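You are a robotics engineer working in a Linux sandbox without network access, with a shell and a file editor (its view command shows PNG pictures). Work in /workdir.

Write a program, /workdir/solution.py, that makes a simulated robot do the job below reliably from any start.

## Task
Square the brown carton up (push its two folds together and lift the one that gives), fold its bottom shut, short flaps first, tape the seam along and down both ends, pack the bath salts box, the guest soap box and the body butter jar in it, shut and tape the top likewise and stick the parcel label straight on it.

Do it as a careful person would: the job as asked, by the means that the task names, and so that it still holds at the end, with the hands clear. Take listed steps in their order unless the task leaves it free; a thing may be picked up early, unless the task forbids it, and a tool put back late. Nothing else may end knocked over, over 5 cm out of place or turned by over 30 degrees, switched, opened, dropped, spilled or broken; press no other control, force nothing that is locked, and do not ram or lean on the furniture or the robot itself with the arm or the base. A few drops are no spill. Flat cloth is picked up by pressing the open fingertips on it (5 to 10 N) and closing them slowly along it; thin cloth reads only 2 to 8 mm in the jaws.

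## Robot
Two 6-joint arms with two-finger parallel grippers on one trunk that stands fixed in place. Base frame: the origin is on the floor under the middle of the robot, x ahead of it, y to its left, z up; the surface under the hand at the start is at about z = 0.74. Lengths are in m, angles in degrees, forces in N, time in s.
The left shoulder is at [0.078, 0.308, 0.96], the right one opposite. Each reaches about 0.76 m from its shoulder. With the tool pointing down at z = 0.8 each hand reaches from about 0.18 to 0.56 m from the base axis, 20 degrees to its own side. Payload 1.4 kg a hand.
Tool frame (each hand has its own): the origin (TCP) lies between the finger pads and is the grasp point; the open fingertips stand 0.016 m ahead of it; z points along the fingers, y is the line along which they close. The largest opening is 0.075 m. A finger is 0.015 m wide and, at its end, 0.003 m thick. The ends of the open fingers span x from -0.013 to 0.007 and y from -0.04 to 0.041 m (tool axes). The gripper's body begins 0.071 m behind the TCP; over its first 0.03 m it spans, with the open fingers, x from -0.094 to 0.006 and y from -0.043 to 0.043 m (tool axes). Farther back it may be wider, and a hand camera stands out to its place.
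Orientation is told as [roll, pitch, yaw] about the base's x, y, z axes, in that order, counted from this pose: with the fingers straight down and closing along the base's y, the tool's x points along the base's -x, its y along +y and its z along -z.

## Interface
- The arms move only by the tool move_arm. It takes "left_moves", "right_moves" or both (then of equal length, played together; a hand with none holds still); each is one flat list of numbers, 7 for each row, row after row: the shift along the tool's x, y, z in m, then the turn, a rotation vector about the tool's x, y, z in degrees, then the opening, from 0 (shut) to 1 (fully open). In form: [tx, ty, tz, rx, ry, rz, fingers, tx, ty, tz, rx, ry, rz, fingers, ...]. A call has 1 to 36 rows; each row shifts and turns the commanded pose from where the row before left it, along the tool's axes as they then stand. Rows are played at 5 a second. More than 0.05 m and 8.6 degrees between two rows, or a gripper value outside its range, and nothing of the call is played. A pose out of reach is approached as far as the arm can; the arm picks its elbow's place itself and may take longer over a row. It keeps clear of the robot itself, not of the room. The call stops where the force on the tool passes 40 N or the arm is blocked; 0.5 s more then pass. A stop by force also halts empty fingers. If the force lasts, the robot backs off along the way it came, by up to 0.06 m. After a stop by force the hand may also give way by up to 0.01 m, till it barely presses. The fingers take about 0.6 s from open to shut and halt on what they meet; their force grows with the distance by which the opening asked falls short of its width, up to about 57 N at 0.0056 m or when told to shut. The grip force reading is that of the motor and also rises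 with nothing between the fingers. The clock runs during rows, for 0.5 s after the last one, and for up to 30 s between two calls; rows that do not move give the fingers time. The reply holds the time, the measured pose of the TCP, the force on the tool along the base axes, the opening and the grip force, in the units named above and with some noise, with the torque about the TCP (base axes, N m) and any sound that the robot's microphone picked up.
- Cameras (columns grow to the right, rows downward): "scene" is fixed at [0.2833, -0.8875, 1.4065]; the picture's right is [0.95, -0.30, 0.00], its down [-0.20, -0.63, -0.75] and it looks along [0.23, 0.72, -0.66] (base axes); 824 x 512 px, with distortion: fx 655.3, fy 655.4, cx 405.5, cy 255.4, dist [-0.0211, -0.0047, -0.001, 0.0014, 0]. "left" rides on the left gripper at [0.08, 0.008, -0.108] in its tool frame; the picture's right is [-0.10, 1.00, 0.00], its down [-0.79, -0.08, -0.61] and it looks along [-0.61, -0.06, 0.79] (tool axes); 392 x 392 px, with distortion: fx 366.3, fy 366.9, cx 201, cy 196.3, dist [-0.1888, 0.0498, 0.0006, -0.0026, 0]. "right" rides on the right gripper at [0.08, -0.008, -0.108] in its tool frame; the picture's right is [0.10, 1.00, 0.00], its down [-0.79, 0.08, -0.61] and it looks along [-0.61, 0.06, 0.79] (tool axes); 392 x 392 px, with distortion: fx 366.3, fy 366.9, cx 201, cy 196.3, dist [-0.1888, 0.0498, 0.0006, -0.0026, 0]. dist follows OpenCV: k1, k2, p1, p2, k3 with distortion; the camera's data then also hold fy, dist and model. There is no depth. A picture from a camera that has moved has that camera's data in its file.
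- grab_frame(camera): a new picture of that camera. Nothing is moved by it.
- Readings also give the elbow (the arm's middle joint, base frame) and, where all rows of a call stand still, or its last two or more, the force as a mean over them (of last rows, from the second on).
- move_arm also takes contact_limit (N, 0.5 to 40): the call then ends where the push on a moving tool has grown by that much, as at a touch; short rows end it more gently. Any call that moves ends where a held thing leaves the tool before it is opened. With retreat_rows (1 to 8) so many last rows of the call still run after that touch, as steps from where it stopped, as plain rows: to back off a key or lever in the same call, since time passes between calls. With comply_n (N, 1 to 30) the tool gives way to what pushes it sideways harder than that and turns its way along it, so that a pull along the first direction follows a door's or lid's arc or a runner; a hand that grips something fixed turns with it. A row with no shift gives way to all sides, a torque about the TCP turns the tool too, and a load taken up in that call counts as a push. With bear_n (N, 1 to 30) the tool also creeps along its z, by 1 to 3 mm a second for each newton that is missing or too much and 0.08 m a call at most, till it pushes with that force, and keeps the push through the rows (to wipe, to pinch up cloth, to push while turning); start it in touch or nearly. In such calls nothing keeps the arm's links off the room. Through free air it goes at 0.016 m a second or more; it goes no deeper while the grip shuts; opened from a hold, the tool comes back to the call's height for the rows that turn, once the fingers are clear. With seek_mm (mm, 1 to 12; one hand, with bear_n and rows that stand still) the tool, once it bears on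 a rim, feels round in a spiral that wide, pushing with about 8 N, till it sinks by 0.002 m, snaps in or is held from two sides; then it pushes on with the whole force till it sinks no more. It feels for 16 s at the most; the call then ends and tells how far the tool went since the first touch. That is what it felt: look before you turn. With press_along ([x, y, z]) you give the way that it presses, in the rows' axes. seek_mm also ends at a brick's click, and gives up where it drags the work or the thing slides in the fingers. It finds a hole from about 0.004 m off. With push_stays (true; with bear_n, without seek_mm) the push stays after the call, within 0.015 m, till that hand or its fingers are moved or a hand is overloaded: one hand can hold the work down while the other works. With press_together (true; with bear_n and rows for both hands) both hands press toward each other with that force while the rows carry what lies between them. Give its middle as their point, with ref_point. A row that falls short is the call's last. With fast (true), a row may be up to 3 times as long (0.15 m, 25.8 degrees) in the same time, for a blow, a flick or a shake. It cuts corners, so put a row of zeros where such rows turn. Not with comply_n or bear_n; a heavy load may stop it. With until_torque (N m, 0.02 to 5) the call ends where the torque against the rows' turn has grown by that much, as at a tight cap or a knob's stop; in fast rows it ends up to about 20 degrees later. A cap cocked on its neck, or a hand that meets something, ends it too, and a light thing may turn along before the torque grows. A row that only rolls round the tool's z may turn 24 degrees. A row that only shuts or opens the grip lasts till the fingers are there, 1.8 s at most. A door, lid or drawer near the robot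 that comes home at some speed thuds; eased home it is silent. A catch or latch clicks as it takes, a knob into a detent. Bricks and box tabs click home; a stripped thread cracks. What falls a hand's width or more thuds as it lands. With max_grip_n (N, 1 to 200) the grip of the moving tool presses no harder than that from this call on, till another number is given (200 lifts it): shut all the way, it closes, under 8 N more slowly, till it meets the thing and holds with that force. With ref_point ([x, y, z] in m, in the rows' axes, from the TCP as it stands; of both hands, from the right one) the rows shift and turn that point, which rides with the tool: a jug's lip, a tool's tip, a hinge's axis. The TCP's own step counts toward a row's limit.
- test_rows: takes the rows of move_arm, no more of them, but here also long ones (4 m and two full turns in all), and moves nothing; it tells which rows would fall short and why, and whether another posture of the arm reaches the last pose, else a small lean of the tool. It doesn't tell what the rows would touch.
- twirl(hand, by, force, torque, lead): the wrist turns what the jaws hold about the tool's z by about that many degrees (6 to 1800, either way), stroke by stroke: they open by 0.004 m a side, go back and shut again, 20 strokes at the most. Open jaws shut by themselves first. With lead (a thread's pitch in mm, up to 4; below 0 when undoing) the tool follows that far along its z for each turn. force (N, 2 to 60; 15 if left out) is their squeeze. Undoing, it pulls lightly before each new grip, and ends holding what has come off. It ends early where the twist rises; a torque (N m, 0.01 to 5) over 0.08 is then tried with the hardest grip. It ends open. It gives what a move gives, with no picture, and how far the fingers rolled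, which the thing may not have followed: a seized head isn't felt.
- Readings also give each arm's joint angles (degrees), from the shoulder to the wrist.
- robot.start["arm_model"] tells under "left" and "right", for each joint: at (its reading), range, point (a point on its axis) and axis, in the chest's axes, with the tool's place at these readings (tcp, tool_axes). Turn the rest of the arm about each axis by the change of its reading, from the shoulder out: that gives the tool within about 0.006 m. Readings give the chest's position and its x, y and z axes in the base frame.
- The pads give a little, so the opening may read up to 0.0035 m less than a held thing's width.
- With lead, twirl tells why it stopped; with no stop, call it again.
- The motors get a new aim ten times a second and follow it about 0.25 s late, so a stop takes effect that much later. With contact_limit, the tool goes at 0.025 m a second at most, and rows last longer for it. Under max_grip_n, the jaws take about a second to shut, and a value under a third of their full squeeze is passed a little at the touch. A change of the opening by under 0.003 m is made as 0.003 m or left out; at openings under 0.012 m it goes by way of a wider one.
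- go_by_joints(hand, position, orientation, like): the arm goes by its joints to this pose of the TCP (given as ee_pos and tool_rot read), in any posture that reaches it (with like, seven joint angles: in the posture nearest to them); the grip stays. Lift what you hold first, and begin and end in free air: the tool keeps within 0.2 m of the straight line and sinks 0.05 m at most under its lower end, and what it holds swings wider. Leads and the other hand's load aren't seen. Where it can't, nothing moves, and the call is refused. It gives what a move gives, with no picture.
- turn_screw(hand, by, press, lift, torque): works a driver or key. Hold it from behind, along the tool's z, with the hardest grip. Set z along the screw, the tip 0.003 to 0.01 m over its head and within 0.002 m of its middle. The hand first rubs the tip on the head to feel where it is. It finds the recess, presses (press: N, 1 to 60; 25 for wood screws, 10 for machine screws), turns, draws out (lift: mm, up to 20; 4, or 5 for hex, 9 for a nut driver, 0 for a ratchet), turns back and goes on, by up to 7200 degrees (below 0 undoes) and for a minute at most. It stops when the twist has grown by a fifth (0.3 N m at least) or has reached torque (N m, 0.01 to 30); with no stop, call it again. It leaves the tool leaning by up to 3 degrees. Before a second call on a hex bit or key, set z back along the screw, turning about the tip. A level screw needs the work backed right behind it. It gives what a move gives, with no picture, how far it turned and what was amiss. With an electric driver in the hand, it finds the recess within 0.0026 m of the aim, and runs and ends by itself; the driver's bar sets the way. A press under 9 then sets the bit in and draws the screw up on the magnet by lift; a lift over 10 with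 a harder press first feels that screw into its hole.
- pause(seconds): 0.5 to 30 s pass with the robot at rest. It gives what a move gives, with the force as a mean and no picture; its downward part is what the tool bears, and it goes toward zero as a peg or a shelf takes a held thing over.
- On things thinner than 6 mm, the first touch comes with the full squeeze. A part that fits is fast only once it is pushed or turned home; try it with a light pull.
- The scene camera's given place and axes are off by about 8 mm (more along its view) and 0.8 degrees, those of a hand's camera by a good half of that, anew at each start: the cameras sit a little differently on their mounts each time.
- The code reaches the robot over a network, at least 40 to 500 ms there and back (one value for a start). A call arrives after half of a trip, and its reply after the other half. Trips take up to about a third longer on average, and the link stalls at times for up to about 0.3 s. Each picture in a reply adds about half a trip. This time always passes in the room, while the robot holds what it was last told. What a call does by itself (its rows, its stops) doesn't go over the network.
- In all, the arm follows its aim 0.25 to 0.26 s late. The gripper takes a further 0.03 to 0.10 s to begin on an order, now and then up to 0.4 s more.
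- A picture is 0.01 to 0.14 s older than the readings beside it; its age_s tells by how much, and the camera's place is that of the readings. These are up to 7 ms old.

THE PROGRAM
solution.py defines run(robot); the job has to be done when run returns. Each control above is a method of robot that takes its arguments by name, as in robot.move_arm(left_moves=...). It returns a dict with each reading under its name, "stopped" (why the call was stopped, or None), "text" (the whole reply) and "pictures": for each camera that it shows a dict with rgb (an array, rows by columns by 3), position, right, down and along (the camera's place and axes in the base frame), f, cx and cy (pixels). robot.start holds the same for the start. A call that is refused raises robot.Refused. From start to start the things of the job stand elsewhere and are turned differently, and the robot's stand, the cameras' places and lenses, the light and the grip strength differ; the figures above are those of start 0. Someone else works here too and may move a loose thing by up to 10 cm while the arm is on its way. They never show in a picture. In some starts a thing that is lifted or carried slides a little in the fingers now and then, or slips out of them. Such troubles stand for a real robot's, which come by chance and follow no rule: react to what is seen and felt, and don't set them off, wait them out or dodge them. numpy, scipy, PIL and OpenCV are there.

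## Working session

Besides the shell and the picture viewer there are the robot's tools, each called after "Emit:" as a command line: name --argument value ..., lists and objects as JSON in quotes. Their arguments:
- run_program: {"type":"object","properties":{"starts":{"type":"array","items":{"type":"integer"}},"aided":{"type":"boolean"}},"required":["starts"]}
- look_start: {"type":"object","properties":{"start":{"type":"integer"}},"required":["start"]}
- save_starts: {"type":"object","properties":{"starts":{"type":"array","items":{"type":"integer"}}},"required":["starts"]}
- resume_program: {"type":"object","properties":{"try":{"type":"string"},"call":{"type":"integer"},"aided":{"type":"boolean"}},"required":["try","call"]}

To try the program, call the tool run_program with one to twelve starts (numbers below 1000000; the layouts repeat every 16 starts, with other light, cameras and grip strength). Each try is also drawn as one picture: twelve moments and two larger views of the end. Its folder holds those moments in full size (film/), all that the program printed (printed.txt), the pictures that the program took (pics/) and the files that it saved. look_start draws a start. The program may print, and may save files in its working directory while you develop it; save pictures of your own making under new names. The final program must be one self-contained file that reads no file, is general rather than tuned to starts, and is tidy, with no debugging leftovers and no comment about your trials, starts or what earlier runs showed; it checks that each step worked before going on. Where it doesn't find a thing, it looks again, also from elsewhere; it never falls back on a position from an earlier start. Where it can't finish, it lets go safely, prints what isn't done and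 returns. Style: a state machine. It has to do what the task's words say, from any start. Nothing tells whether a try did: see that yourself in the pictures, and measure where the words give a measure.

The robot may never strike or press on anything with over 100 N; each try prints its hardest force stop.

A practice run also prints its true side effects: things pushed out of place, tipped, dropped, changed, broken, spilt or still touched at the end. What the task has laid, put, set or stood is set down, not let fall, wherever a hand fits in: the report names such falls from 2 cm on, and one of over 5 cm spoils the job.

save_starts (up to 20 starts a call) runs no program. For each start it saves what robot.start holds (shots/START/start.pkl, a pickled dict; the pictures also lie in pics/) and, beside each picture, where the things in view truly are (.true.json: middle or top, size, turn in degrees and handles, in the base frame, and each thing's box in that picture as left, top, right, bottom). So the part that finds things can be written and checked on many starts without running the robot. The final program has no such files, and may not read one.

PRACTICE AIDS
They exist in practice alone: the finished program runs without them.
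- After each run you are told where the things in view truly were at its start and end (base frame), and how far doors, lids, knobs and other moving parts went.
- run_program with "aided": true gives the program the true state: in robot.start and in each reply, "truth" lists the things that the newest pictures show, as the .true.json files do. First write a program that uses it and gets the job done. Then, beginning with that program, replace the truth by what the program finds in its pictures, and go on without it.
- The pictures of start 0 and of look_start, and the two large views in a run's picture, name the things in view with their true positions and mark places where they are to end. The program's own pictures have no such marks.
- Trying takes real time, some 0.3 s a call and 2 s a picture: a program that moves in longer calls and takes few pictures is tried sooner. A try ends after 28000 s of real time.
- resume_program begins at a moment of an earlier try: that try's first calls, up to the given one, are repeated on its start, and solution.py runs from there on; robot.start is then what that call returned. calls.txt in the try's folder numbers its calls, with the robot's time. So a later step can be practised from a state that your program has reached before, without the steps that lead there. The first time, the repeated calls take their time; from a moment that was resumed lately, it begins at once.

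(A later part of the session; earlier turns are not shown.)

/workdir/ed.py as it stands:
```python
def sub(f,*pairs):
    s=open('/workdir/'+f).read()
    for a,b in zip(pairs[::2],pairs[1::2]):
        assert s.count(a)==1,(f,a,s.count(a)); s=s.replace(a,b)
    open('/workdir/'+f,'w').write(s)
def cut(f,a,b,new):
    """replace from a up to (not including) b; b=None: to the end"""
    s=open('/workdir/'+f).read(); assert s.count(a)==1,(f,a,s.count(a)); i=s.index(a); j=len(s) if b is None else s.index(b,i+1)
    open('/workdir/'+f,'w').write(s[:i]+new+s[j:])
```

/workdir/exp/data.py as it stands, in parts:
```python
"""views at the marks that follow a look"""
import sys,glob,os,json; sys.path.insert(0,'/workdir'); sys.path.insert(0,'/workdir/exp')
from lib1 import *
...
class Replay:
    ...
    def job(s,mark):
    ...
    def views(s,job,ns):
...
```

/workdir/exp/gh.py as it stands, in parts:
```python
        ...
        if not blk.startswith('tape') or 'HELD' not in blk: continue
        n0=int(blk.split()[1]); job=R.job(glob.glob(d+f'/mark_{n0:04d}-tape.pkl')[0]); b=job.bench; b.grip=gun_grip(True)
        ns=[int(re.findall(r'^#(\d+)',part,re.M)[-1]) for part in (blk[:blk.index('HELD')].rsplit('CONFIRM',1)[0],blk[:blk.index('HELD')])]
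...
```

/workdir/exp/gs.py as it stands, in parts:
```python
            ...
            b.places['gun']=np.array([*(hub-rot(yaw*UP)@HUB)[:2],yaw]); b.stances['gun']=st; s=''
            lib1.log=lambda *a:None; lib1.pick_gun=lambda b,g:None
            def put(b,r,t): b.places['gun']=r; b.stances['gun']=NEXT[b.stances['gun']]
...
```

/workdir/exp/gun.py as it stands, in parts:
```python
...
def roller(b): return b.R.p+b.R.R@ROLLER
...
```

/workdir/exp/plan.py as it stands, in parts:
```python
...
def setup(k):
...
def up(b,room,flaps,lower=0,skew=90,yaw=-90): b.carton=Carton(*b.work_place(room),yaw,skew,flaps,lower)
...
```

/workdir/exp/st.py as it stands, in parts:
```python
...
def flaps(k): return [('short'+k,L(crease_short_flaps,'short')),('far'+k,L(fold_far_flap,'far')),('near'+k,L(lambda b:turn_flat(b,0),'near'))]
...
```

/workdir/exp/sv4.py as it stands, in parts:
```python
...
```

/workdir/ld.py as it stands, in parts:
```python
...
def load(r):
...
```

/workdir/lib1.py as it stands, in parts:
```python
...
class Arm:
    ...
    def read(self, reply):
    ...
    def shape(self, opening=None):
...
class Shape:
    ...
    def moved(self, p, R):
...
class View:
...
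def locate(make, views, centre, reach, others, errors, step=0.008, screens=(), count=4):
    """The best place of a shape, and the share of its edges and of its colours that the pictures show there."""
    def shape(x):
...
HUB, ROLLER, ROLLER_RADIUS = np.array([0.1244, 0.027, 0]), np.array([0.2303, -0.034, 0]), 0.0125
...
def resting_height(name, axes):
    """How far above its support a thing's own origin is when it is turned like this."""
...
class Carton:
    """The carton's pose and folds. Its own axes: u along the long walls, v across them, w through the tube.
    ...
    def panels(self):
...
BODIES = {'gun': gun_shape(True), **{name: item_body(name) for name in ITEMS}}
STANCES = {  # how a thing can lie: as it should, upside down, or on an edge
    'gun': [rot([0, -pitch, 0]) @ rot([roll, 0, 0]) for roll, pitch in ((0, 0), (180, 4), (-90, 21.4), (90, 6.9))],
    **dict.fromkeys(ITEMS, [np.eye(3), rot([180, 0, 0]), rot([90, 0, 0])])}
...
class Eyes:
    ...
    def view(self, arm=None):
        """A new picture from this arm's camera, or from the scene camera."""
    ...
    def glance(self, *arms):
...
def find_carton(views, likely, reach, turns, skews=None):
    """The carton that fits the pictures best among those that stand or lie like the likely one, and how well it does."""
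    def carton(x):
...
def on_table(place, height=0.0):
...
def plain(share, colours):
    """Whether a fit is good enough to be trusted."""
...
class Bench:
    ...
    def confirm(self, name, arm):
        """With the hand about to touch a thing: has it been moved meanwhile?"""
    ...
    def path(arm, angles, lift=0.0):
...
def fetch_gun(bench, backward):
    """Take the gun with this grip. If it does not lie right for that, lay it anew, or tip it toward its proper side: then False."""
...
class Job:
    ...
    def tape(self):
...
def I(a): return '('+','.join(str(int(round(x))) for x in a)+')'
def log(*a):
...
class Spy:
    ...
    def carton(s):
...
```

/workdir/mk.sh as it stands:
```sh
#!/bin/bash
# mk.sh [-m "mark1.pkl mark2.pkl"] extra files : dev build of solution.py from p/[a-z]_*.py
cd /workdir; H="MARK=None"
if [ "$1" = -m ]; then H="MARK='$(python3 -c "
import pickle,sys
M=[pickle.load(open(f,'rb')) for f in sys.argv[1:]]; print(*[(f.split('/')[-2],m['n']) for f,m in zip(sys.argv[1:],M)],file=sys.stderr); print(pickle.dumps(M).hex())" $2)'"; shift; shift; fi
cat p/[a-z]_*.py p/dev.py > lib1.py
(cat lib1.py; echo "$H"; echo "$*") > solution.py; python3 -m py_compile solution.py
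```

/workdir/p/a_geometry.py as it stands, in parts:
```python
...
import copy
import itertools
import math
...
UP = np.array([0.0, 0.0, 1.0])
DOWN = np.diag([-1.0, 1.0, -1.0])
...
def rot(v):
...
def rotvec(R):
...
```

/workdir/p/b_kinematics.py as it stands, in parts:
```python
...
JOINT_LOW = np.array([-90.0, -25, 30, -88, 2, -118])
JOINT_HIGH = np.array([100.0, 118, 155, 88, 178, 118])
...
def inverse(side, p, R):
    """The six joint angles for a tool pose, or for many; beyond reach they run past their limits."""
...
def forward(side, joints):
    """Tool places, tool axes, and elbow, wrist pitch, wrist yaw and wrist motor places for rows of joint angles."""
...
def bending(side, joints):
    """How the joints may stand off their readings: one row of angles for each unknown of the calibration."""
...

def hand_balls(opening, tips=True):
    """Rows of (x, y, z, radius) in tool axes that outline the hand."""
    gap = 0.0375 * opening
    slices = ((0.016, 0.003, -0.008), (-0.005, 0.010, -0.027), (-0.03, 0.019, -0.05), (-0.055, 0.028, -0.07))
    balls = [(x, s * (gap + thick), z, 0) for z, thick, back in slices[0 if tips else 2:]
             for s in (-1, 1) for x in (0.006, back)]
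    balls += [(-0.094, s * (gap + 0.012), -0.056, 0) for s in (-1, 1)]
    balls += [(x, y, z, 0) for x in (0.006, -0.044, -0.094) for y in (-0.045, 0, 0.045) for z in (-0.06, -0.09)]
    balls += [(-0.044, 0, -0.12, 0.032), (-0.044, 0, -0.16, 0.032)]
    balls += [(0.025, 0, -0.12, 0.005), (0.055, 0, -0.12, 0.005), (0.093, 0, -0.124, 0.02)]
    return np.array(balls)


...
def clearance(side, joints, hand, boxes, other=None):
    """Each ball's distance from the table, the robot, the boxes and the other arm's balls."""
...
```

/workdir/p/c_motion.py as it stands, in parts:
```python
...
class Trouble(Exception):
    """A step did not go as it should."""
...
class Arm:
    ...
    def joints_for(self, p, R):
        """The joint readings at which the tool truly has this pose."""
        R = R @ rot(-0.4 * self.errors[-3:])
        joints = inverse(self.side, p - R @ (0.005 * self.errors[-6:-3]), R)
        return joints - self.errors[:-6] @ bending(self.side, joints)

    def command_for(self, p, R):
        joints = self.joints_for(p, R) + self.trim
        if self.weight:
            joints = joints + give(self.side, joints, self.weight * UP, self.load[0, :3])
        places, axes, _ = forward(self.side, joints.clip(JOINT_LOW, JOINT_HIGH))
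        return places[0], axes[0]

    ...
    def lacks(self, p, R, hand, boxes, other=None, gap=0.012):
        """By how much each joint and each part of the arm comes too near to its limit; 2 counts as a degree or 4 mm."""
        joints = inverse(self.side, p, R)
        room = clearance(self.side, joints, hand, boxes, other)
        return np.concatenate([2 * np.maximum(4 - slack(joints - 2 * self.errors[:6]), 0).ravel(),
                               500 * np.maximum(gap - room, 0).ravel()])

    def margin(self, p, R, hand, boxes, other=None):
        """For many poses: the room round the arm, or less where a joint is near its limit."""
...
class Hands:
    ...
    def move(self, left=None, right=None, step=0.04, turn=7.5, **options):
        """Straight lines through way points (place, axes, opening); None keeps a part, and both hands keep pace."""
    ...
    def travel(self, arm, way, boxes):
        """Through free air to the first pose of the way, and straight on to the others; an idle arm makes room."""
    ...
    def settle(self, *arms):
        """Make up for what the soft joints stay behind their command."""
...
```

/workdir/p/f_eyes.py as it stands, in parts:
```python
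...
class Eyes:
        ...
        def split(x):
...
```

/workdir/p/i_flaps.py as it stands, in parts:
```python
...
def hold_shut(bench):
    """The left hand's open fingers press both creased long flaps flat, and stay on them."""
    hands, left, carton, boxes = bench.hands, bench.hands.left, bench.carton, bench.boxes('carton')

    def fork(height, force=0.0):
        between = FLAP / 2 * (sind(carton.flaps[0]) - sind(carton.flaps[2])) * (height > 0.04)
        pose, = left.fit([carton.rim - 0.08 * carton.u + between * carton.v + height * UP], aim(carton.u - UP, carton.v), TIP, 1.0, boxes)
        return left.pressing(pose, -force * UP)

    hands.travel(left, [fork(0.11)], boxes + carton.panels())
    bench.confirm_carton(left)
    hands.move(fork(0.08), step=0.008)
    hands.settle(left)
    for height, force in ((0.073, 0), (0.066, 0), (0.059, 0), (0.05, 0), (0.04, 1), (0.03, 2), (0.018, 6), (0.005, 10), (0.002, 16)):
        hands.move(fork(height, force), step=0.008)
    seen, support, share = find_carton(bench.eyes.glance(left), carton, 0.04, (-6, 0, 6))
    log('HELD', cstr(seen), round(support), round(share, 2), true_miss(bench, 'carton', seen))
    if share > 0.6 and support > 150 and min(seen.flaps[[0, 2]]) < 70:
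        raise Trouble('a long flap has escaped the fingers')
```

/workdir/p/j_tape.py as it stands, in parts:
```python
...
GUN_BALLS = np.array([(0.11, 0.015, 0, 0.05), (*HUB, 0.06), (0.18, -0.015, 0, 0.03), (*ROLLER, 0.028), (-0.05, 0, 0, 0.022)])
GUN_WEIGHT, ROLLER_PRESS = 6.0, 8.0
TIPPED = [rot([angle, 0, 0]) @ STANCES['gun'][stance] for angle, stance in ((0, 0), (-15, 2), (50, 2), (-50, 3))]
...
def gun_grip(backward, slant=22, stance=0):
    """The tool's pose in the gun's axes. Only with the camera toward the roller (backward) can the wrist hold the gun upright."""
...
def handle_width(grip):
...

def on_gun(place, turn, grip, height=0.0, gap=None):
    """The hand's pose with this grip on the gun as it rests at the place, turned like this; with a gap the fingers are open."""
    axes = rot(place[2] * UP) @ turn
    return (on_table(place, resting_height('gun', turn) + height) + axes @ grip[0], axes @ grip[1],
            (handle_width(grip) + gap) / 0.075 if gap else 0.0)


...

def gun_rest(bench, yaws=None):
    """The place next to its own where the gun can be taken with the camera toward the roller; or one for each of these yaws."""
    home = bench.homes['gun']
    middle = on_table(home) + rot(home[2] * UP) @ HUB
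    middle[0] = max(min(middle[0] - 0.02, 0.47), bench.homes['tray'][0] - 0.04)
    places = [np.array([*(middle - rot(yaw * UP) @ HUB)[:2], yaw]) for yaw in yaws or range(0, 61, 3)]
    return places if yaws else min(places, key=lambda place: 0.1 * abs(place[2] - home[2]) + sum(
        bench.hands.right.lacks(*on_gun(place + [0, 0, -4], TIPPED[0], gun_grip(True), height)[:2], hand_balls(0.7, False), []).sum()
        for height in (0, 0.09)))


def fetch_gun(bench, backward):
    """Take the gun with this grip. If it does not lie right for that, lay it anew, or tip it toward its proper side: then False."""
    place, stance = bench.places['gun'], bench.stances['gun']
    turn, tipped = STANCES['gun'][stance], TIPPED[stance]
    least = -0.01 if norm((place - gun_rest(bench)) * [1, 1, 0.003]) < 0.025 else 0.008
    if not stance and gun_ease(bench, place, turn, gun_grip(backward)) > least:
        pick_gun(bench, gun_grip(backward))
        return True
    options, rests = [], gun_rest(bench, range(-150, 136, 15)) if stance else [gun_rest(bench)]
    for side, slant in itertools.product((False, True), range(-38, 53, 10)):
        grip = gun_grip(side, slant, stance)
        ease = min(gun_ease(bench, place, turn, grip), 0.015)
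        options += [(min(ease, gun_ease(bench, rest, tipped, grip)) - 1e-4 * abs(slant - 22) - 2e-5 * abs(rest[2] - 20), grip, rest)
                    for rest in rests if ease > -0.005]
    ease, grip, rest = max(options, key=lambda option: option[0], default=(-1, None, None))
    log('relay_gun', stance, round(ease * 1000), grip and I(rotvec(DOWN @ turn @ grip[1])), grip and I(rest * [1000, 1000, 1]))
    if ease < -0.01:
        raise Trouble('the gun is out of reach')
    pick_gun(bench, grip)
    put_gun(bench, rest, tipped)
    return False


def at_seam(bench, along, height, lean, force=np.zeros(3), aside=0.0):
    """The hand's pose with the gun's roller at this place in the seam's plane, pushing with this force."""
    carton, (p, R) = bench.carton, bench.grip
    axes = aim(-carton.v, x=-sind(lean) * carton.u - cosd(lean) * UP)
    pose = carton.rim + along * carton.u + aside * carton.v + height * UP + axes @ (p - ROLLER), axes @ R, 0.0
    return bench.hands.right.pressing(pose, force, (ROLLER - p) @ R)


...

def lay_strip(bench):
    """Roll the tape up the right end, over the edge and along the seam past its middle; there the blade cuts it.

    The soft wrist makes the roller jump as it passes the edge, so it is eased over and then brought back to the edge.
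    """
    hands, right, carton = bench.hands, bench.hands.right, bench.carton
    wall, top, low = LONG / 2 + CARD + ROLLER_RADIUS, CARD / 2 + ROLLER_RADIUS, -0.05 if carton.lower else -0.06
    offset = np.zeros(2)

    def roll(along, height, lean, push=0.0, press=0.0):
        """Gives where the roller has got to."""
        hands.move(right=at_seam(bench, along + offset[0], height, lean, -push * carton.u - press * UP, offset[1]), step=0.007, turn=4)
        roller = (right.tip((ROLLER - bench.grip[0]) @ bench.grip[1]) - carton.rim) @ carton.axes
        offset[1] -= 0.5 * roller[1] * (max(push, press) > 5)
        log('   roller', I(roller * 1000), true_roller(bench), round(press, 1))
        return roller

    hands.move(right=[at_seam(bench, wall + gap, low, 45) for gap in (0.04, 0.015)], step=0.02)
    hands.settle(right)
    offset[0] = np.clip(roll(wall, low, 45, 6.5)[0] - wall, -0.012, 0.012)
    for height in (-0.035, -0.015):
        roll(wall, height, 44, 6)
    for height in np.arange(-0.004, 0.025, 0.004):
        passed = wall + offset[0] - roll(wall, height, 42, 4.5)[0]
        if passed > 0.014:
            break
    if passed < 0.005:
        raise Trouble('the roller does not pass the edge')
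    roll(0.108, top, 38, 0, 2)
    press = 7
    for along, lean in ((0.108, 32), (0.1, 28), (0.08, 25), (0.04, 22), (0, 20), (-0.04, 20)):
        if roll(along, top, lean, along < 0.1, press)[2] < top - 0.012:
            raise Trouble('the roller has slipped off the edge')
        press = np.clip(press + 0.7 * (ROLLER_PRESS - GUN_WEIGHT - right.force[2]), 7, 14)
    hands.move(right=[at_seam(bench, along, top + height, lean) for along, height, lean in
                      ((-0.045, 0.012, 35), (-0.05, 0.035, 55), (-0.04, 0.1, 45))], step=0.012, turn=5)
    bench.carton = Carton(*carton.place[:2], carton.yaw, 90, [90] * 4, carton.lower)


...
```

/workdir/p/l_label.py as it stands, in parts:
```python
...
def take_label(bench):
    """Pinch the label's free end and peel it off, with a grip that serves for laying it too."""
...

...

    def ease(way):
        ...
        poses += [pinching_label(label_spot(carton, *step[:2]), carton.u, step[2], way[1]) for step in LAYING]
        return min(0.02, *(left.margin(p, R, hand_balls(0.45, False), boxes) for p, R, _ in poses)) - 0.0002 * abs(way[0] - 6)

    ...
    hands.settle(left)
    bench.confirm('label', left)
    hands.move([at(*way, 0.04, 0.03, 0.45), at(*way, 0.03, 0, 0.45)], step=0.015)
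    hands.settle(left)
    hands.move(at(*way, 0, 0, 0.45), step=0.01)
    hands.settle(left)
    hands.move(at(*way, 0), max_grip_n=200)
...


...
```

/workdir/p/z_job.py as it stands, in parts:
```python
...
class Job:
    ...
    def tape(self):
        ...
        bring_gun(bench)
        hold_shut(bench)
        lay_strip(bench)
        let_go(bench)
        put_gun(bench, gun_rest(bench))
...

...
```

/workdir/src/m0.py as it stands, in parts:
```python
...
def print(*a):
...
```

```bash
cd /workdir && cat > /tmp/e.py <<'E'
from ed import *
sub('p/b_kinematics.py','''def hand_balls(''','''def within_range(joints):
    """The nearest posture within the joints' ranges; an arm that is too short still points the right way."""
    return (joints + max(JOINT_LOW[2] - joints[2], 0) * np.array([0, -0.5, 1, -0.5, 0, 0])).clip(JOINT_LOW, JOINT_HIGH)


def hand_balls(''')
sub('p/c_motion.py','''        return joints - self.errors[:-6] @ bending(self.side, joints)
''','''        return within_range(joints - self.errors[:-6] @ bending(self.side, joints))
''','forward(self.side, joints.clip(JOINT_LOW, JOINT_HIGH))','forward(self.side, within_range(joints))',
'''        joints = inverse(self.side, p, R)
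        room = clearance(self.side, joints, hand, boxes, other)
''','''        offset = 0.005 * self.errors[-6:-3]
        joints = inverse(self.side, p - R @ offset, R)
        room = clearance(self.side, joints, hand + [*offset, 0], boxes, other)
''')
sub('p/l_label.py','hand_balls(0.45, False)','hand_balls(0.7, False)','''    hands.move([at(*way, 0.04, 0.03, 0.45), at(*way, 0.03, 0, 0.45)], step=0.015)
    hands.settle(left)
    hands.move(at(*way, 0, 0, 0.45), step=0.01)
''','''    hands.move([at(*way, 0.04, 0.03, 0.7), at(*way, 0.03, -0.004, 0.7)], step=0.015)
    hands.settle(left)
    hands.move([at(*way, 0.008, -0.004, 0.7), at(*way, 0, 0, 0.7)], step=0.01)
''')
cut('p/j_tape.py','def on_gun','def gun_rest','''def on_gun(place, turn, grip, tilt=0, height=0.0, gap=None):
    """The hand's pose with this grip on the gun as it rests at the place, turned like this; with a gap the fingers are open."""
    axes = rot(place[2] * UP) @ rot([tilt, 0, 0]) @ turn
    return (on_table(place, resting_height('gun', turn) + 0.0003 * abs(tilt) + height) + axes @ grip[0], axes @ grip[1],
            (handle_width(grip) + gap) / 0.075 if gap else 0.0)


def gun_ease(bench, place, turn, grip, tilts=(0, -10, 10, -20, 20)):
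    """The margin with which the hand comes to this grip, and how far it tilts about a level handle for that."""
    body = BODIES['gun'].moved(resting_height('gun', turn) * UP, turn).moved(on_table(place), rot(place[2] * UP))
    boxes = bench.boxes('gun') + body.solids

    def ease(tilt):
        p, R, opening = on_gun(place, turn, grip, tilt, 0, 0.03)
        margins = bench.hands.right.margin(p + np.outer((0, 0.08), UP), R, hand_balls(opening) + [0, 0, 0, -0.004], boxes)
        return min(0.015, *margins) - 0.0005 * abs(tilt)

    return max((ease(tilt), tilt) for tilt in (tilts if turn[2, 2] > 0.99 else [0]))


def pick_gun(bench, grip, tilt=0):
    hands, right = bench.hands, bench.hands.right
    at = functools.partial(on_gun, bench.places['gun'], STANCES['gun'][bench.stances['gun']], grip, tilt)
    hands.travel(right, [at(0.09, 0.03), at(0.05, 0.03)], bench.boxes())
    hands.settle(right)
    bench.confirm('gun', right)
    hands.move(right=at(0, 0.03), step=0.015)
    hands.move(right=at(), max_grip_n=200)
    log('gunwidth', right.width)
    if not -0.005 < right.width - handle_width(grip) < 0.005 + 0.0005 * abs(tilt):
        bench.fallen.add('gun')
        raise Trouble("the gun's handle is not between the fingers")
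    right.load = np.column_stack([(GUN_BALLS[:, :3] - grip[0]) @ grip[1], GUN_BALLS[:, 3]])
    right.weight, right.holds, bench.grip = GUN_WEIGHT, ('gun', bench.places.pop('gun')), grip
    hands.move(right=at(0.06), step=0.015)


def put_gun(bench, place, turn=TIPPED[0]):
    hands, right = bench.hands, bench.hands.right
    at = functools.partial(on_gun, place, turn, bench.grip, gun_ease(bench, place, turn, bench.grip)[1])
    hands.travel(right, [at(0.06)], bench.boxes())
    hands.settle(right)
    hands.move(right=[at(0.02), at(0.002)], step=0.008)
    right.load, right.weight, right.holds = right.load[:0], 0.0, None
    bench.places['gun'], bench.stances['gun'], bench.grip = place, 0, None
    if turn[2, 2] < 0.99:
        bench.fallen.add('gun')
    p, R, opening = at(0, 0.03)
    hands.move(right=[(p, R, 0.0)] * 2 + [(p, R, opening)] * 3 + [(p - 0.05 * R[:, 2] + lift * UP, R, opening) for lift in (0, 0.045)])


''')
sub('p/j_tape.py','gun_grip(True), height)[:2]','gun_grip(True), 0, height)[:2]')
cut('p/j_tape.py','    if not stance and gun_ease','def at_seam','''    if not stance:
        ease, tilt = gun_ease(bench, place, turn, gun_grip(backward), [0])
        if ease > least:
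            pick_gun(bench, gun_grip(backward))
            return True
    options, rests = [], gun_rest(bench, range(-150, 136, 15)) if stance else [gun_rest(bench)]
    for side, slant in itertools.product((False, True), range(-38, 53, 10)):
        grip = gun_grip(side, slant, stance)
        ease, tilt = gun_ease(bench, place, turn, grip)
        options += [(min(ease, gun_ease(bench, rest, tipped, grip)[0]) - 1e-4 * abs(slant - 22) - 2e-5 * abs(rest[2] - 20), grip, tilt, rest)
                    for rest in rests if ease > -0.015]
    ease, grip, tilt, rest = max(options, key=lambda option: option[0], default=(-1, None, None, None))
    log('relay_gun', stance, round(ease * 1000), tilt, grip and I(rotvec(DOWN @ turn @ grip[1])), grip and I(rest * [1000, 1000, 1]))
    if ease < -0.02:
        raise Trouble('the gun is out of reach')
    pick_gun(bench, grip, tilt)
    put_gun(bench, rest, tipped)
    return False


''')
sub('p/j_tape.py','''    if not stance:
        ease, tilt = gun_ease(bench, place, turn, gun_grip(backward), [0])
        if ease > least:
            pick_gun(bench, gun_grip(backward))
            return True
''','''    if not stance and gun_ease(bench, place, turn, gun_grip(backward), [0])[0] > least:
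        pick_gun(bench, gun_grip(backward))
        return True
''','''def lay_strip(bench):
''','''def roller_aside(bench, views):
    """How far to the side of its reckoned place the pictures show the roller. A gun that has slid in the fingers has to be taken anew."""
    right, (p, R) = bench.hands.right, bench.grip

    def axes(sag):
        return right.R @ R.T @ rot([0, sag, 0])

    def make(x):
        return BODIES['gun'].moved(right.p - axes(x[2]) @ p + [*x[:2], 0], axes(x[2]))

    (*shift, sag), *quality = locate(make, views, np.zeros(2), 0.008, [[sag] for sag in range(-9, 37, 3)], (0.004, 0.004, 10), 0.004,
                                     bench.carton.panels())
    aside = ((axes(sag) - axes(0)) @ (ROLLER - p) + [*shift, 0]) @ bench.carton.v
    log('INHAND', round(sag, 1), round(aside * 1000), np.round(quality, 2))
    if not plain(*quality):
        return 0.0
    if abs(sag) > 9:
        bench.grip = p, rot([0, -sag, 0]) @ R
        raise Trouble('the gun has slid in the fingers')
    return 0.8 * aside


def lay_strip(bench, aside):
''','''    offset = np.zeros(2)

    def roll(along, height, lean, push=0.0, press=0.0):
        """Gives where the roller has got to."""
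        hands.move(right=at_seam(bench, along + offset[0], height, lean, -push * carton.u - press * UP, offset[1]), step=0.007, turn=4)
''','''    offset = np.array([0, -aside])

    def roll(along, height, lean, push=0.0, press=0.0, veer=0.0):
        """Gives where the roller has got to."""
        hands.move(right=at_seam(bench, along + offset[0], height, lean, -push * carton.u - press * UP, offset[1] + veer), step=0.007, turn=4)
''','offset[1] -= 0.5 * roller[1] *','offset[1] -= 0.5 * (roller[1] + aside) *',
'at_seam(bench, wall + gap, low, 45) for','at_seam(bench, wall + gap, low, 45, aside=-aside) for',
'roll(along, top, lean, along < 0.1, press)[2]','roll(along, top, lean, along < 0.1, press, -0.004 * (along >= 0.1))[2]')
sub('p/i_flaps.py','''    seen, support, share = find_carton(bench.eyes.glance(left), carton, 0.04, (-6, 0, 6))
''','''    views = bench.eyes.glance(left)
    seen, support, share = find_carton(views, carton, 0.04, (-6, 0, 6))
''','''        raise Trouble('a long flap has escaped the fingers')
''','''        raise Trouble('a long flap has escaped the fingers')
    return views
''','and stay on them."""','and stay on them. Gives the pictures that show it."""')
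sub('p/z_job.py','''        hold_shut(bench)
        lay_strip(bench)
''','''        lay_strip(bench, roller_aside(bench, hold_shut(bench)))
''')
sub('p/a_geometry.py','import itertools','import functools\nimport itertools')
E
PYTHONPATH=. python3 /tmp/e.py && ./mk.sh "TROUBLES=6" && sed -i 's/lib1.pick_gun=lambda b,g:None/lib1.pick_gun=lambda b,g,t=0:None/' exp/gs.py && python3 -W ignore exp/gh.py "118_start2[259]" | cut -c1-150; for s in 18 22 26; do grep -n -B16 "escaped" runs/118_start$s/log.txt | cut -c1-130 | grep -v "^--" | sed -E 's/ t-?90 z[0-9]+//'; done
```

```text
118_start22 271 true bias nan pitch  | sag 1.6 lat 2/5 q(89,46) | sag 1.6 lat 0/5 q(78,38) |
118_start22 326 true bias 2 pitch 1 | sag 1.8 lat 1/6 q(84,44) | sag -0.2 lat -1/-1 q(80,47) |
118_start22 449 true bias 16 pitch 3 | sag 5.8 lat 17/19 q(86,35) | sag 4.8 lat 17/16 q(86,31) |
118_start22 521 true bias -5 pitch -2 | sag 1.4 lat 2/5 q(88,34) | sag 0.5 lat 0/2 q(85,43) |
118_start22 591 true bias 0 pitch 1 | sag 2.2 lat 2/7 q(84,32) | sag 1.6 lat 1/5 q(84,38) |
118_start22 978 true bias 2 pitch 1 | sag 0.4 lat 1/1 q(86,38) | sag -0.4 lat -1/-1 q(79,43) |
118_start22 1102 true bias 0 pitch 1 | sag 0.5 lat -1/2 q(85,36) | sag -0.3 lat -2/-1 q(76,42) |
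118_start25 246 true bias -2 pitch 1 | sag 2.1 lat 3/7 q(86,43) | sag 0.9 lat 2/3 q(87,41) |
118_start25 323 true bias -9 pitch -1 | sag -0.3 lat -2/-1 q(86,44) | sag -2.0 lat -5/-7 q(86,37) |
118_start25 399 true bias 70 pitch 10 | sag 30.8 lat 104/98 q(52,33) | sag 29.8 lat 100/95 q(52,15) |
118_start29 310 true bias -7 pitch 1 | sag 2.9 lat 3/10 q(64,30) | sag 0.7 lat -4/2 q(77,19) |
118_start29 428 true bias 14 pitch 5 | sag 3.7 lat 10/12 q(58,40) | sag 4.2 lat 9/14 q(75,36) |
118_start29 791 true bias -4 pitch 0 | sag 2.0 lat -2/7 q(80,51) | sag 0.8 lat -6/3 q(71,38) |
118_start29 913 true bias -2 pitch 1 | sag 4.2 lat 5/14 q(57,29) | sag 1.5 lat -1/5 q(72,33) |
187-#266 R(508,-510,1047)e(0,1,0)f(3,-2,-5)w22 legs(474,-179,-88,90)(44,87,43,87) 
188-#267 L(472,-95,1034)e(-3,3,-3)f(-8,6,-4)w75 legs(474,-179,-88,90)(44,87,43,87) 
189-#269 L(477,-100,1040)e(3,-2,2)f(-10,4,-4)w75 legs(474,-179,-88,90)(44,87,43,87) 
190-CONFIRM legs(474,-178,-88,91)(46,88,43,87) 155 124 0.82 miss(0,0,0,1)(1,1,0,0)
191-#273 L(479,-102,1011)e(5,-4,4)f(-8,5,-4)w75 legs(474,-179,-88,90)(44,87,43,87) 
192-#275 L(473,-97,1002)e(-1,1,-5)f(10,-6,4)w75 legs(474,-179,-88,90)(44,87,43,87) 
193-#276 L(473,-98,1001)e(-2,0,1)f(-10,5,-4)w75 legs(474,-179,-88,90)(44,87,43,87) 
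194-#277 L(474,-98,996)e(0,0,3)f(-7,4,-3)w75 legs(474,-179,-88,90)(44,87,43,87) 
195-#278 L(474,-97,987)e(0,1,1)f(-6,2,-2)w75 legs(474,-179,-88,90)(44,87,44,87) 
196-#279 L(473,-97,979)e(-1,1,2)f(-10,6,-2)w75 legs(474,-179,-88,90)(48,87,49,87) 
197-#280 L(471,-99,968)e(0,-2,3)f(8,-5,6)w75 legs(474,-179,-88,90)(56,88,58,88) 
198-#281 L(472,-99,961)e(1,-3,8)f(-8,5,1)w75 legs(474,-179,-88,90)(60,88,62,88) 
199-#282 L(470,-99,946)e(3,-10,14)f(6,-3,10)w75 legs(474,-179,-88,90)(74,89,76,89) 
200-#283 L(468,-97,931)e(5,-15,20)f(2,-1,13)w74 legs(474,-179,-88,90)(90,90,90,90) 
201-#284 L(469,-97,928)e(12,-24,31)f(-5,3,18)w74 legs(477,-179,-88,90)(90,90,90,90) 
202-HELD legs(478,-179,-87,92)(-7,80,60,82) 157 0.66 miss(1,0,1,2)(-98,-10,-30,-8)
203:PRINT tape: a long flap has escaped the fingers
202-#288 R(465,-500,1046)e(0,1,0)f(4,-5,-2)w22 legs(451,-165,-91,90)(44,87,42,87) 
203-#289 L(448,-79,1008)e(-5,7,-28)f(4,-3,1)w75 legs(451,-165,-91,90)(44,87,42,87) 
204-#291 L(448,-82,1012)e(-6,4,-25)f(2,-3,2)w75 legs(451,-165,-91,90)(44,87,42,87) 
205-CONFIRM legs(451,-167,-91,91)(46,89,42,90) 192 126 0.75 miss(0,-3,0,1)(1,2,0,3)
206-#295 L(444,-81,983)e(-9,4,-24)f(2,-1,3)w75 legs(451,-165,-91,90)(44,87,48,87) 
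207-#297 L(444,-80,976)e(-10,5,-30)f(-9,5,-4)w75 legs(451,-165,-91,90)(44,88,52,88) 
208-#298 L(445,-81,977)e(-9,4,-23)f(2,-1,0)w75 legs(451,-165,-91,90)(44,88,52,87) 
209-#299 L(455,-89,997)e(0,-3,4)f(0,0,-3)w75 legs(451,-165,-91,90)(44,87,45,87) 
210-#300 L(461,-94,1015)e(6,-7,28)f(4,-3,1)w75 legs(451,-165,-91,90)(44,87,45,87) 
211-#301 L(466,-95,1017)e(11,-9,39)f(8,-6,3)w75 legs(451,-165,-91,90)(44,87,45,87) 
212-#302 L(466,-96,1002)e(12,-10,36)f(10,-6,4)w75 legs(451,-165,-91,90)(44,87,45,87) 
213-#303 L(466,-96,991)e(13,-12,38)f(3,-2,0)w75 legs(451,-165,-91,90)(44,87,45,87) 
214-#304 L(468,-93,977)e(18,-15,43)f(4,-2,3)w75 legs(449,-165,-90,90)(45,87,45,87) 
215-#305 L(466,-88,953)e(19,-17,41)f(7,-4,3)w75 legs(438,-163,-89,90)(47,87,45,87) t89 z877 
216-#306 L(465,-82,944)e(24,-21,46)f(2,-1,6)w75 legs(437,-162,-88,90)(45,87,45,87) 
217-HELD legs(439,-166,-89,92)(63,89,47,78) 171 0.64 miss(2,-4,0,2)(18,2,1,-9)
218:PRINT tape: a long flap has escaped the fingers
188-#268 R(480,-443,1047)e(0,2,1)f(5,-5,-3)w22 legs(450,-112,-89,90)(43,87,42,87) 
189-#269 L(452,-30,1036)e(1,2,-1)f(-8,4,-4)w75 legs(450,-112,-89,90)(43,87,42,87) 
190-#271 L(450,-31,1035)e(-1,0,-2)f(6,-4,3)w75 legs(450,-112,-89,90)(43,87,42,87) 
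191-CONFIRM legs(452,-111,-88,90)(44,88,43,88) 273 194 0.77 miss(3,1,0,0)(1,1,1,2)
192-#275 L(447,-31,1003)e(-3,1,-4)f(10,-5,4)w75 legs(450,-112,-89,90)(43,87,42,87) 
193-#277 L(450,-31,1007)e(0,0,0)f(2,-1,-2)w75 legs(450,-112,-89,90)(43,87,42,87) 
194-#278 L(449,-30,1000)e(-2,2,0)f(9,-5,3)w75 legs(450,-112,-89,90)(43,87,42,87) 
195-#279 L(449,-32,995)e(-1,0,2)f(7,-3,6)w74 legs(451,-112,-89,90)(43,87,43,87) 
196-#280 L(448,-32,988)e(-2,-1,2)f(6,-3,5)w74 legs(454,-112,-89,90)(43,87,48,87) 
197-#281 L(448,-33,981)e(-3,-2,3)f(6,-4,5)w74 legs(459,-112,-89,89)(43,88,56,88) t91 z877 
198-#282 L(446,-33,970)e(-3,-3,5)f(4,-3,5)w74 legs(462,-112,-90,89)(43,88,63,88) 
199-#283 L(445,-33,962)e(-2,-5,8)f(1,0,6)w74 legs(464,-112,-91,90)(43,89,69,88) 
200-#284 L(443,-32,946)e(-1,-8,12)f(-1,0,4)w74 legs(465,-111,-91,89)(44,89,80,89) 
201-#285 L(439,-33,934)e(-1,-15,20)f(0,0,13)w75 legs(465,-111,-91,89)(61,90,87,90) 
202-#286 L(438,-33,930)e(4,-25,29)f(0,2,20)w75 legs(465,-111,-91,89)(66,90,89,90) 
203-HELD legs(476,-110,-92,90)(44,86,47,85) 236 0.74 miss(3,1,-1,0)(0,-1,-1,-8)
204:PRINT tape: a long flap has escaped the fingers
```

```bash
cd /workdir && cat > /tmp/e.py <<'E'
from ed import *
sub('p/j_tape.py','''    if not plain(*quality):
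        return 0.0
    if abs(sag) > 9:
''','''    if abs(sag) > 9 and quality[0] > 0.45:
''','    return 0.8 * aside\n','    return 0.8 * aside * plain(*quality)\n')
E
PYTHONPATH=. python3 /tmp/e.py; cat > /tmp/q.py <<'E'
import sys; sys.path.insert(0,'/workdir/exp')
from data import *
import re
for d in sorted(glob.glob('/workdir/runs/118*')):
    R=Replay(d); L=open(d+'/log.txt').read().split('== ')
    for blk in L:
        if not blk.startswith('tape') or 'HELD' not in blk: continue
        n0=int(blk.split()[1]); job=R.job(glob.glob(d+f'/mark_{n0:04d}-tape.pkl')[0]); b=job.bench; c=b.carton
        if c.shut: continue
        n=int(re.findall(r'^#(\d+)',blk[:blk.index('HELD')],re.M)[-1]); views=R.views(job,[k for k in sorted(R.file) if k>n][:2])
        seen,s,sh=find_carton(views,c,.04,(-6,0,6)); flat=Carton(*seen.place[:2],seen.yaw,seen.skew,[88]*4,c.lower)
        print(d[-7:],n0,I(seen.flaps),round(s),round(sh,2),round(sum(v.support(seen.shape()) for v in views)),'flat',round(sum(v.support(flat.shape()) for v in views)))
E
./mk.sh "TROUBLES=6"; python3 -W ignore /tmp/q.py; grep -n "def find_carton" -A45 p/f_eyes.py
```

```text
start16 247 (8,84,54,59) 29 0.38 25 flat -36
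start16 702 (46,83,90,52) 75 0.61 70 flat 42
start17 279 (83,90,41,85) 44 0.48 45 flat 9
start17 732 (74,88,60,73) 52 0.35 31 flat -22
start18 249 (-7,80,60,82) 157 0.66 139 flat 119
start18 304 (90,84,57,82) 144 0.73 133 flat 121
start18 793 (53,85,42,87) 24 0.47 20 flat 74
start22 271 (63,89,47,78) 171 0.64 156 flat 80
start22 326 (46,86,50,88) 38 0.51 32 flat 60
start22 978 (73,88,-4,82) 130 0.72 102 flat 63
start25 246 (51,86,41,90) 37 0.47 25 flat 99
start26 250 (44,86,47,85) 236 0.74 200 flat 127
start26 306 (52,85,43,87) 95 0.58 70 flat 173
start26 805 (45,83,40,84) 60 0.47 30 flat 81
start27 248 (43,85,43,87) 28 0.43 15 flat 57
start27 822 (49,76,80,81) 25 0.25 18 flat -19
start29 310 (44,88,33,88) 61 0.53 45 flat 180
start29 791 (90,90,90,90) 58 0.46 42 flat 201
start30 272 (42,86,49,84) 48 0.45 37 flat 31
178:def find_carton(views, likely, reach, turns, skews=None):
179-    """The carton that fits the pictures best among those that stand or lie like the likely one, and how well it does."""
180-    def carton(x):
181-        return Carton(*x[:4], x[4:], likely.lower, likely.lying)
182-
183-    def support(x, seen, flap=None):
184-        shape = carton(x).shape(flap)
185-        return sum(view.support(shape) for view in seen)
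186-
187-    def best_of(tries):
188-        fits = [refine_place(lambda x: carton(x).shape(), x, [0.02, 0.02, 5, 5, 5, 5, 5, 5], views) for x in tries]
189-        return max(fits, key=lambda fit: support(fit[0], fit[2]))
190-
191-    others = [(likely.yaw + turn, skew, *likely.flaps) for turn in turns for skew in skews or [likely.skew]]
192-    first, _, aligned = best_of(x for _, x in search(lambda x: carton(x).shape(), views, likely.place, reach, others, 0.008)[:5])
193-    x = first
194-    for flap in () if likely.lying else (0, 2, 1, 3):
195-        tries = [np.where(np.arange(8) == 4 + flap, angle, x) for angle in range(-12, 93, 4)]
196-        x = max(tries, key=lambda x: support(x, aligned, flap) - 0.2 * abs(x[4 + flap] - likely.flaps[flap]))
197-    x, share, aligned = best_of([x for x in (x, first) if min(x[[4, 6]]) < 62] + [np.array([*first[:3], 90, 90, 90, 90, 90])])
198-    return carton(x), support(x, aligned), share
199-
200-
201-def tape_share(views, carton, points):
202-    """The share of these points of the seam (in the carton's axes) that are more orange than the card beside them."""
203-    shape = carton.shape()
204-    views = refine_place(lambda x: shape, [], [], views)[2]
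205-
206-    def redness(view, aside):
207-        return view.redness(carton.rim + (points + [0, aside, 0]) @ carton.axes.T, shape)
208-
209-    gains = np.array([redness(view, 0.012 * side) - redness(view, 0.038 * side) for view in views for side in (-1, 1)])
210-    return (gains > np.where(points[:, 2] < 0, 0.075, 0.25)).any(0).mean()
211-
212-
```

```bash
cd /workdir && cat > /tmp/e.py <<'E'
from ed import *
sub('p/i_flaps.py','''    if share > 0.6 and support > 150 and min(seen.flaps[[0, 2]]) < 70:
''','''    flat = Carton(*seen.place[:2], seen.yaw, seen.skew, [88] * 4, seen.lower)
    gain = sum(view.support(seen.shape()) - view.support(flat.shape()) for view in views)
    if share > 0.6 and support > 150 and gain > 45 and min(seen.flaps[[0, 2]]) < 70:
''')
E
PYTHONPATH=. python3 /tmp/e.py; ./mk.sh "TROUBLES=6"; cat > /tmp/q.py <<'E'
import sys; sys.path.insert(0,'/workdir/exp')
from plan import *
for k in range(16):
    rb,job,b=setup(k); up(b,.155,(45,88,45,88)); home=b.homes['gun']; s=[]
    lib1.log=lambda *a:s.append(a[2:]); lib1.pick_gun=lambda b,g,t=0:None
    def put(b,r,t): b.places['gun']=r
    lib1.put_gun=put
    try:
        for i in range(3):
            if fetch_gun(b,True): break
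        else: s.append('LOOP')
        s.append('|')
        for i in range(3):
            if fetch_gun(b,False): break
        else: s.append('LOOP')
    except Trouble: s.append('X')
    e=gun_ease(b,home,TIPPED[0],gun_grip(False))
    print(k,I(home*[1000,1000,1]),s,round(e[0]*1000),e[1],flush=True)
E
python3 -W ignore /tmp/q.py; head -12 runs/118_start28/log.txt | cut -c1-200; grep -v "^#" runs/118_start28/log.txt | head -12 | cut -c1-200
```

```text
0 (442,-617,0) [(12, 0, '(0,-22,0)', '(357,-648,15)'), '|'] 12 0
1 (442,-627,0) [(12, 0, '(0,-22,0)', '(357,-658,15)'), '|'] 12 0
2 (442,-577,0) [(12, 0, '(0,-22,0)', '(360,-614,18)'), '|'] 12 0
3 (404,-558,0) [(12, 0, '(0,-22,0)', '(364,-601,21)'), '|'] 12 0
4 (370,-504,-1) [(12, 0, '(0,-22,0)', '(367,-555,24)'), '|'] 12 0
5 (442,-577,0) [(12, 0, '(0,-22,0)', '(360,-614,18)'), '|'] 12 0
6 (358,-593,-7) [(12, 0, '(0,-22,0)', '(352,-640,15)'), '|'] 12 0
7 (363,-586,0) [(12, 0, '(0,-22,0)', '(358,-623,18)'), '|'] 12 0
8 (452,-577,0) [(12, 0, '(0,-22,0)', '(360,-614,18)'), '|'] 12 0
9 (387,-683,17) ['|'] 12 0
10 (391,-527,0) [(12, 0, '(0,-22,0)', '(367,-575,24)'), '|'] 12 0
11 (442,-558,0) [(12, 0, '(0,-22,0)', '(364,-601,21)'), '|'] 12 0
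12 (391,-677,0) [(12, 0, '(0,-22,0)', '(354,-702,12)'), '|'] 12 0
13 (448,-645,-24) [(12, 0, '(0,-22,0)', '(354,-723,12)'), '|'] 12 0
14 (452,-637,0) [(12, 0, '(0,-22,0)', '(357,-668,15)'), '|'] 12 0
15 (442,-627,0) [(12, 0, '(0,-22,0)', '(357,-658,15)'), '|'] 12 0
== survey 0 t=0
#1 L(360,383,1008)e(-4,1,0)f(-3,0,-4)w75  
#2 R(366,-380,1007)e(2,2,-2)f(0,0,-2)w75  
#5 R(353,-148,985)e(0,-4,-2)f(-1,0,1)w75  
#8 R(492,-362,931)e(0,2,0)f(-8,-2,-1)w75  
#11 R(430,26,1025)e(-1,0,-1)f(-3,-6,-3)w75  
#14 R(329,-268,939)e(-1,-3,-2)f(1,2,-2)w75  
#17 R(344,-93,1000)e(1,-4,0)f(1,4,0)w75  
#20 R(390,-388,987)e(1,-1,1)f(2,0,-1)w75  
#23 R(324,-28,939)e(0,-2,-2)f(0,-2,3)w75  
#26 R(370,-317,1064)e(4,-3,0)f(0,1,-2)w75  
#29 R(276,-413,993)e(-1,1,-3)f(1,1,2)w75  
== survey 0 t=0
RES gun(215,63,-43) salts(-5,-5,-1) soap(-5,-4,0) jar(-6,-4,0) label(-7,-6,0) tray(-8,-4,-1) leaflet@(675,-357,2) [-0.0056 -0.0001 -0.6429]
== square 77 t=121
CONFIRM lie(423,-273,-82,2)(2,5,-3,-2) 200 203 0.84 miss(-1,-1,0,0)
gap 0.003705926185540387
gap 0.0037956811688970027
== judge 99 t=186
CARTON lie(433,-311,-81,86)(3,0,-1,1) 385 0.82 miss(0,2,1,0)
== stand 105 t=193
grasp ('right', 0.02, 24, -1, '(10,12,15,22,30,40,48,58,65,72,80,80,80)') 24
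CONFIRM lie(428,-315,-81,86)(3,4,0,2) 113 92 0.68 miss(-5,-2,1,0)
== judge 125 t=237
```

```bash
cd /workdir && cat > /tmp/q.py <<'E'
import sys; sys.path.insert(0,'/workdir/exp')
from plan import *
for k,pl in ((12,(.478,-.701,26)),(12,(.391,-.777,0)),(12,(.46,-.75,-20)),(12,(.49,-.677,-25)),(14,(.55,-.637,0)),(14,(.52,-.71,25)),(14,(.52,-.71,-25)),(9,(.519,-.693,76))):
    rb,job,b=setup(k); up(b,.155,(45,88,45,88)); home=b.homes['gun']=b.places['gun']=np.array(pl); s=[]
    lib1.log=lambda *a:s.append(a[2:]); lib1.pick_gun=lambda b,g,t=0:None
    def put(b,r,t): b.places['gun']=r
    lib1.put_gun=put
    try:
        for i in range(3):
            if fetch_gun(b,True): break
        else: s.append('LOOP')
        s.append('|')
        for i in range(3):
            if fetch_gun(b,False): break
        else: s.append('LOOP')
    except Trouble: s.append('X')
    e=gun_ease(b,home,TIPPED[0],gun_grip(False))
    print(k,I(home*[1000,1000,1]),s,round(e[0]*1000),e[1],flush=True)
E
python3 -W ignore /tmp/q.py; python3 ld.py 118_start28 0 90 gun | cut -c1-100 | head
```

```text
12 (478,-701,26) [(4, -10, '(34,0,-177)', '(371,-703,27)'), '|'] 0 -20
12 (391,-777,0) [(10, 0, '(0,-52,0)', '(347,-783,3)'), (10, 0, '(0,-52,0)', '(347,-783,3)'), (10, 0, '(0,-52,0)', '(347,-783,3)'), 'LOOP', '|', (10, 0, '(0,-52,0)', '(347,-783,3)'), (10, 0, '(0,-52,0)', '(347,-783,3)'), (10, 0, '(0,-52,0)', '(347,-783,3)'), 'LOOP'] 0 -20
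12 (460,-750,-20) [(10, 0, '(0,-52,0)', '(346,-794,0)'), (10, 0, '(0,-52,0)', '(346,-794,0)'), (10, 0, '(0,-52,0)', '(346,-794,0)'), 'LOOP', '|', (10, 0, '(0,-52,0)', '(346,-794,0)'), (10, 0, '(0,-52,0)', '(346,-794,0)'), (10, 0, '(0,-52,0)', '(346,-794,0)'), 'LOOP'] -341 -20
12 (490,-677,-25) [(10, 0, '(0,-42,0)', '(351,-751,9)'), '|', (10, 0, '(0,-42,0)', '(351,-751,9)'), (10, 0, '(0,-42,0)', '(351,-751,9)'), (10, 0, '(0,-42,0)', '(351,-751,9)'), 'LOOP'] -248 -20
14 (550,-637,0) [(10, 0, '(0,-52,0)', '(357,-668,15)'), '|'] -247 -20
14 (520,-710,25) [(-1, -20, '(34,0,-177)', '(367,-708,24)'), '|'] -208 -20
14 (520,-710,-25) [(10, 0, '(0,-52,0)', '(349,-778,6)'), (10, 0, '(0,-52,0)', '(349,-778,6)'), (10, 0, '(0,-52,0)', '(349,-778,6)'), 'LOOP', '|', (10, 0, '(0,-52,0)', '(349,-778,6)'), (10, 0, '(0,-52,0)', '(349,-778,6)'), (10, 0, '(0,-52,0)', '(349,-778,6)'), 'LOOP'] -533 -20
9 (519,-693,76) [(-5, -20, '(28,0,178)', '(401,-673,45)'), '|'] -204 -20
22 gun[478,-701,769]y26t0
```

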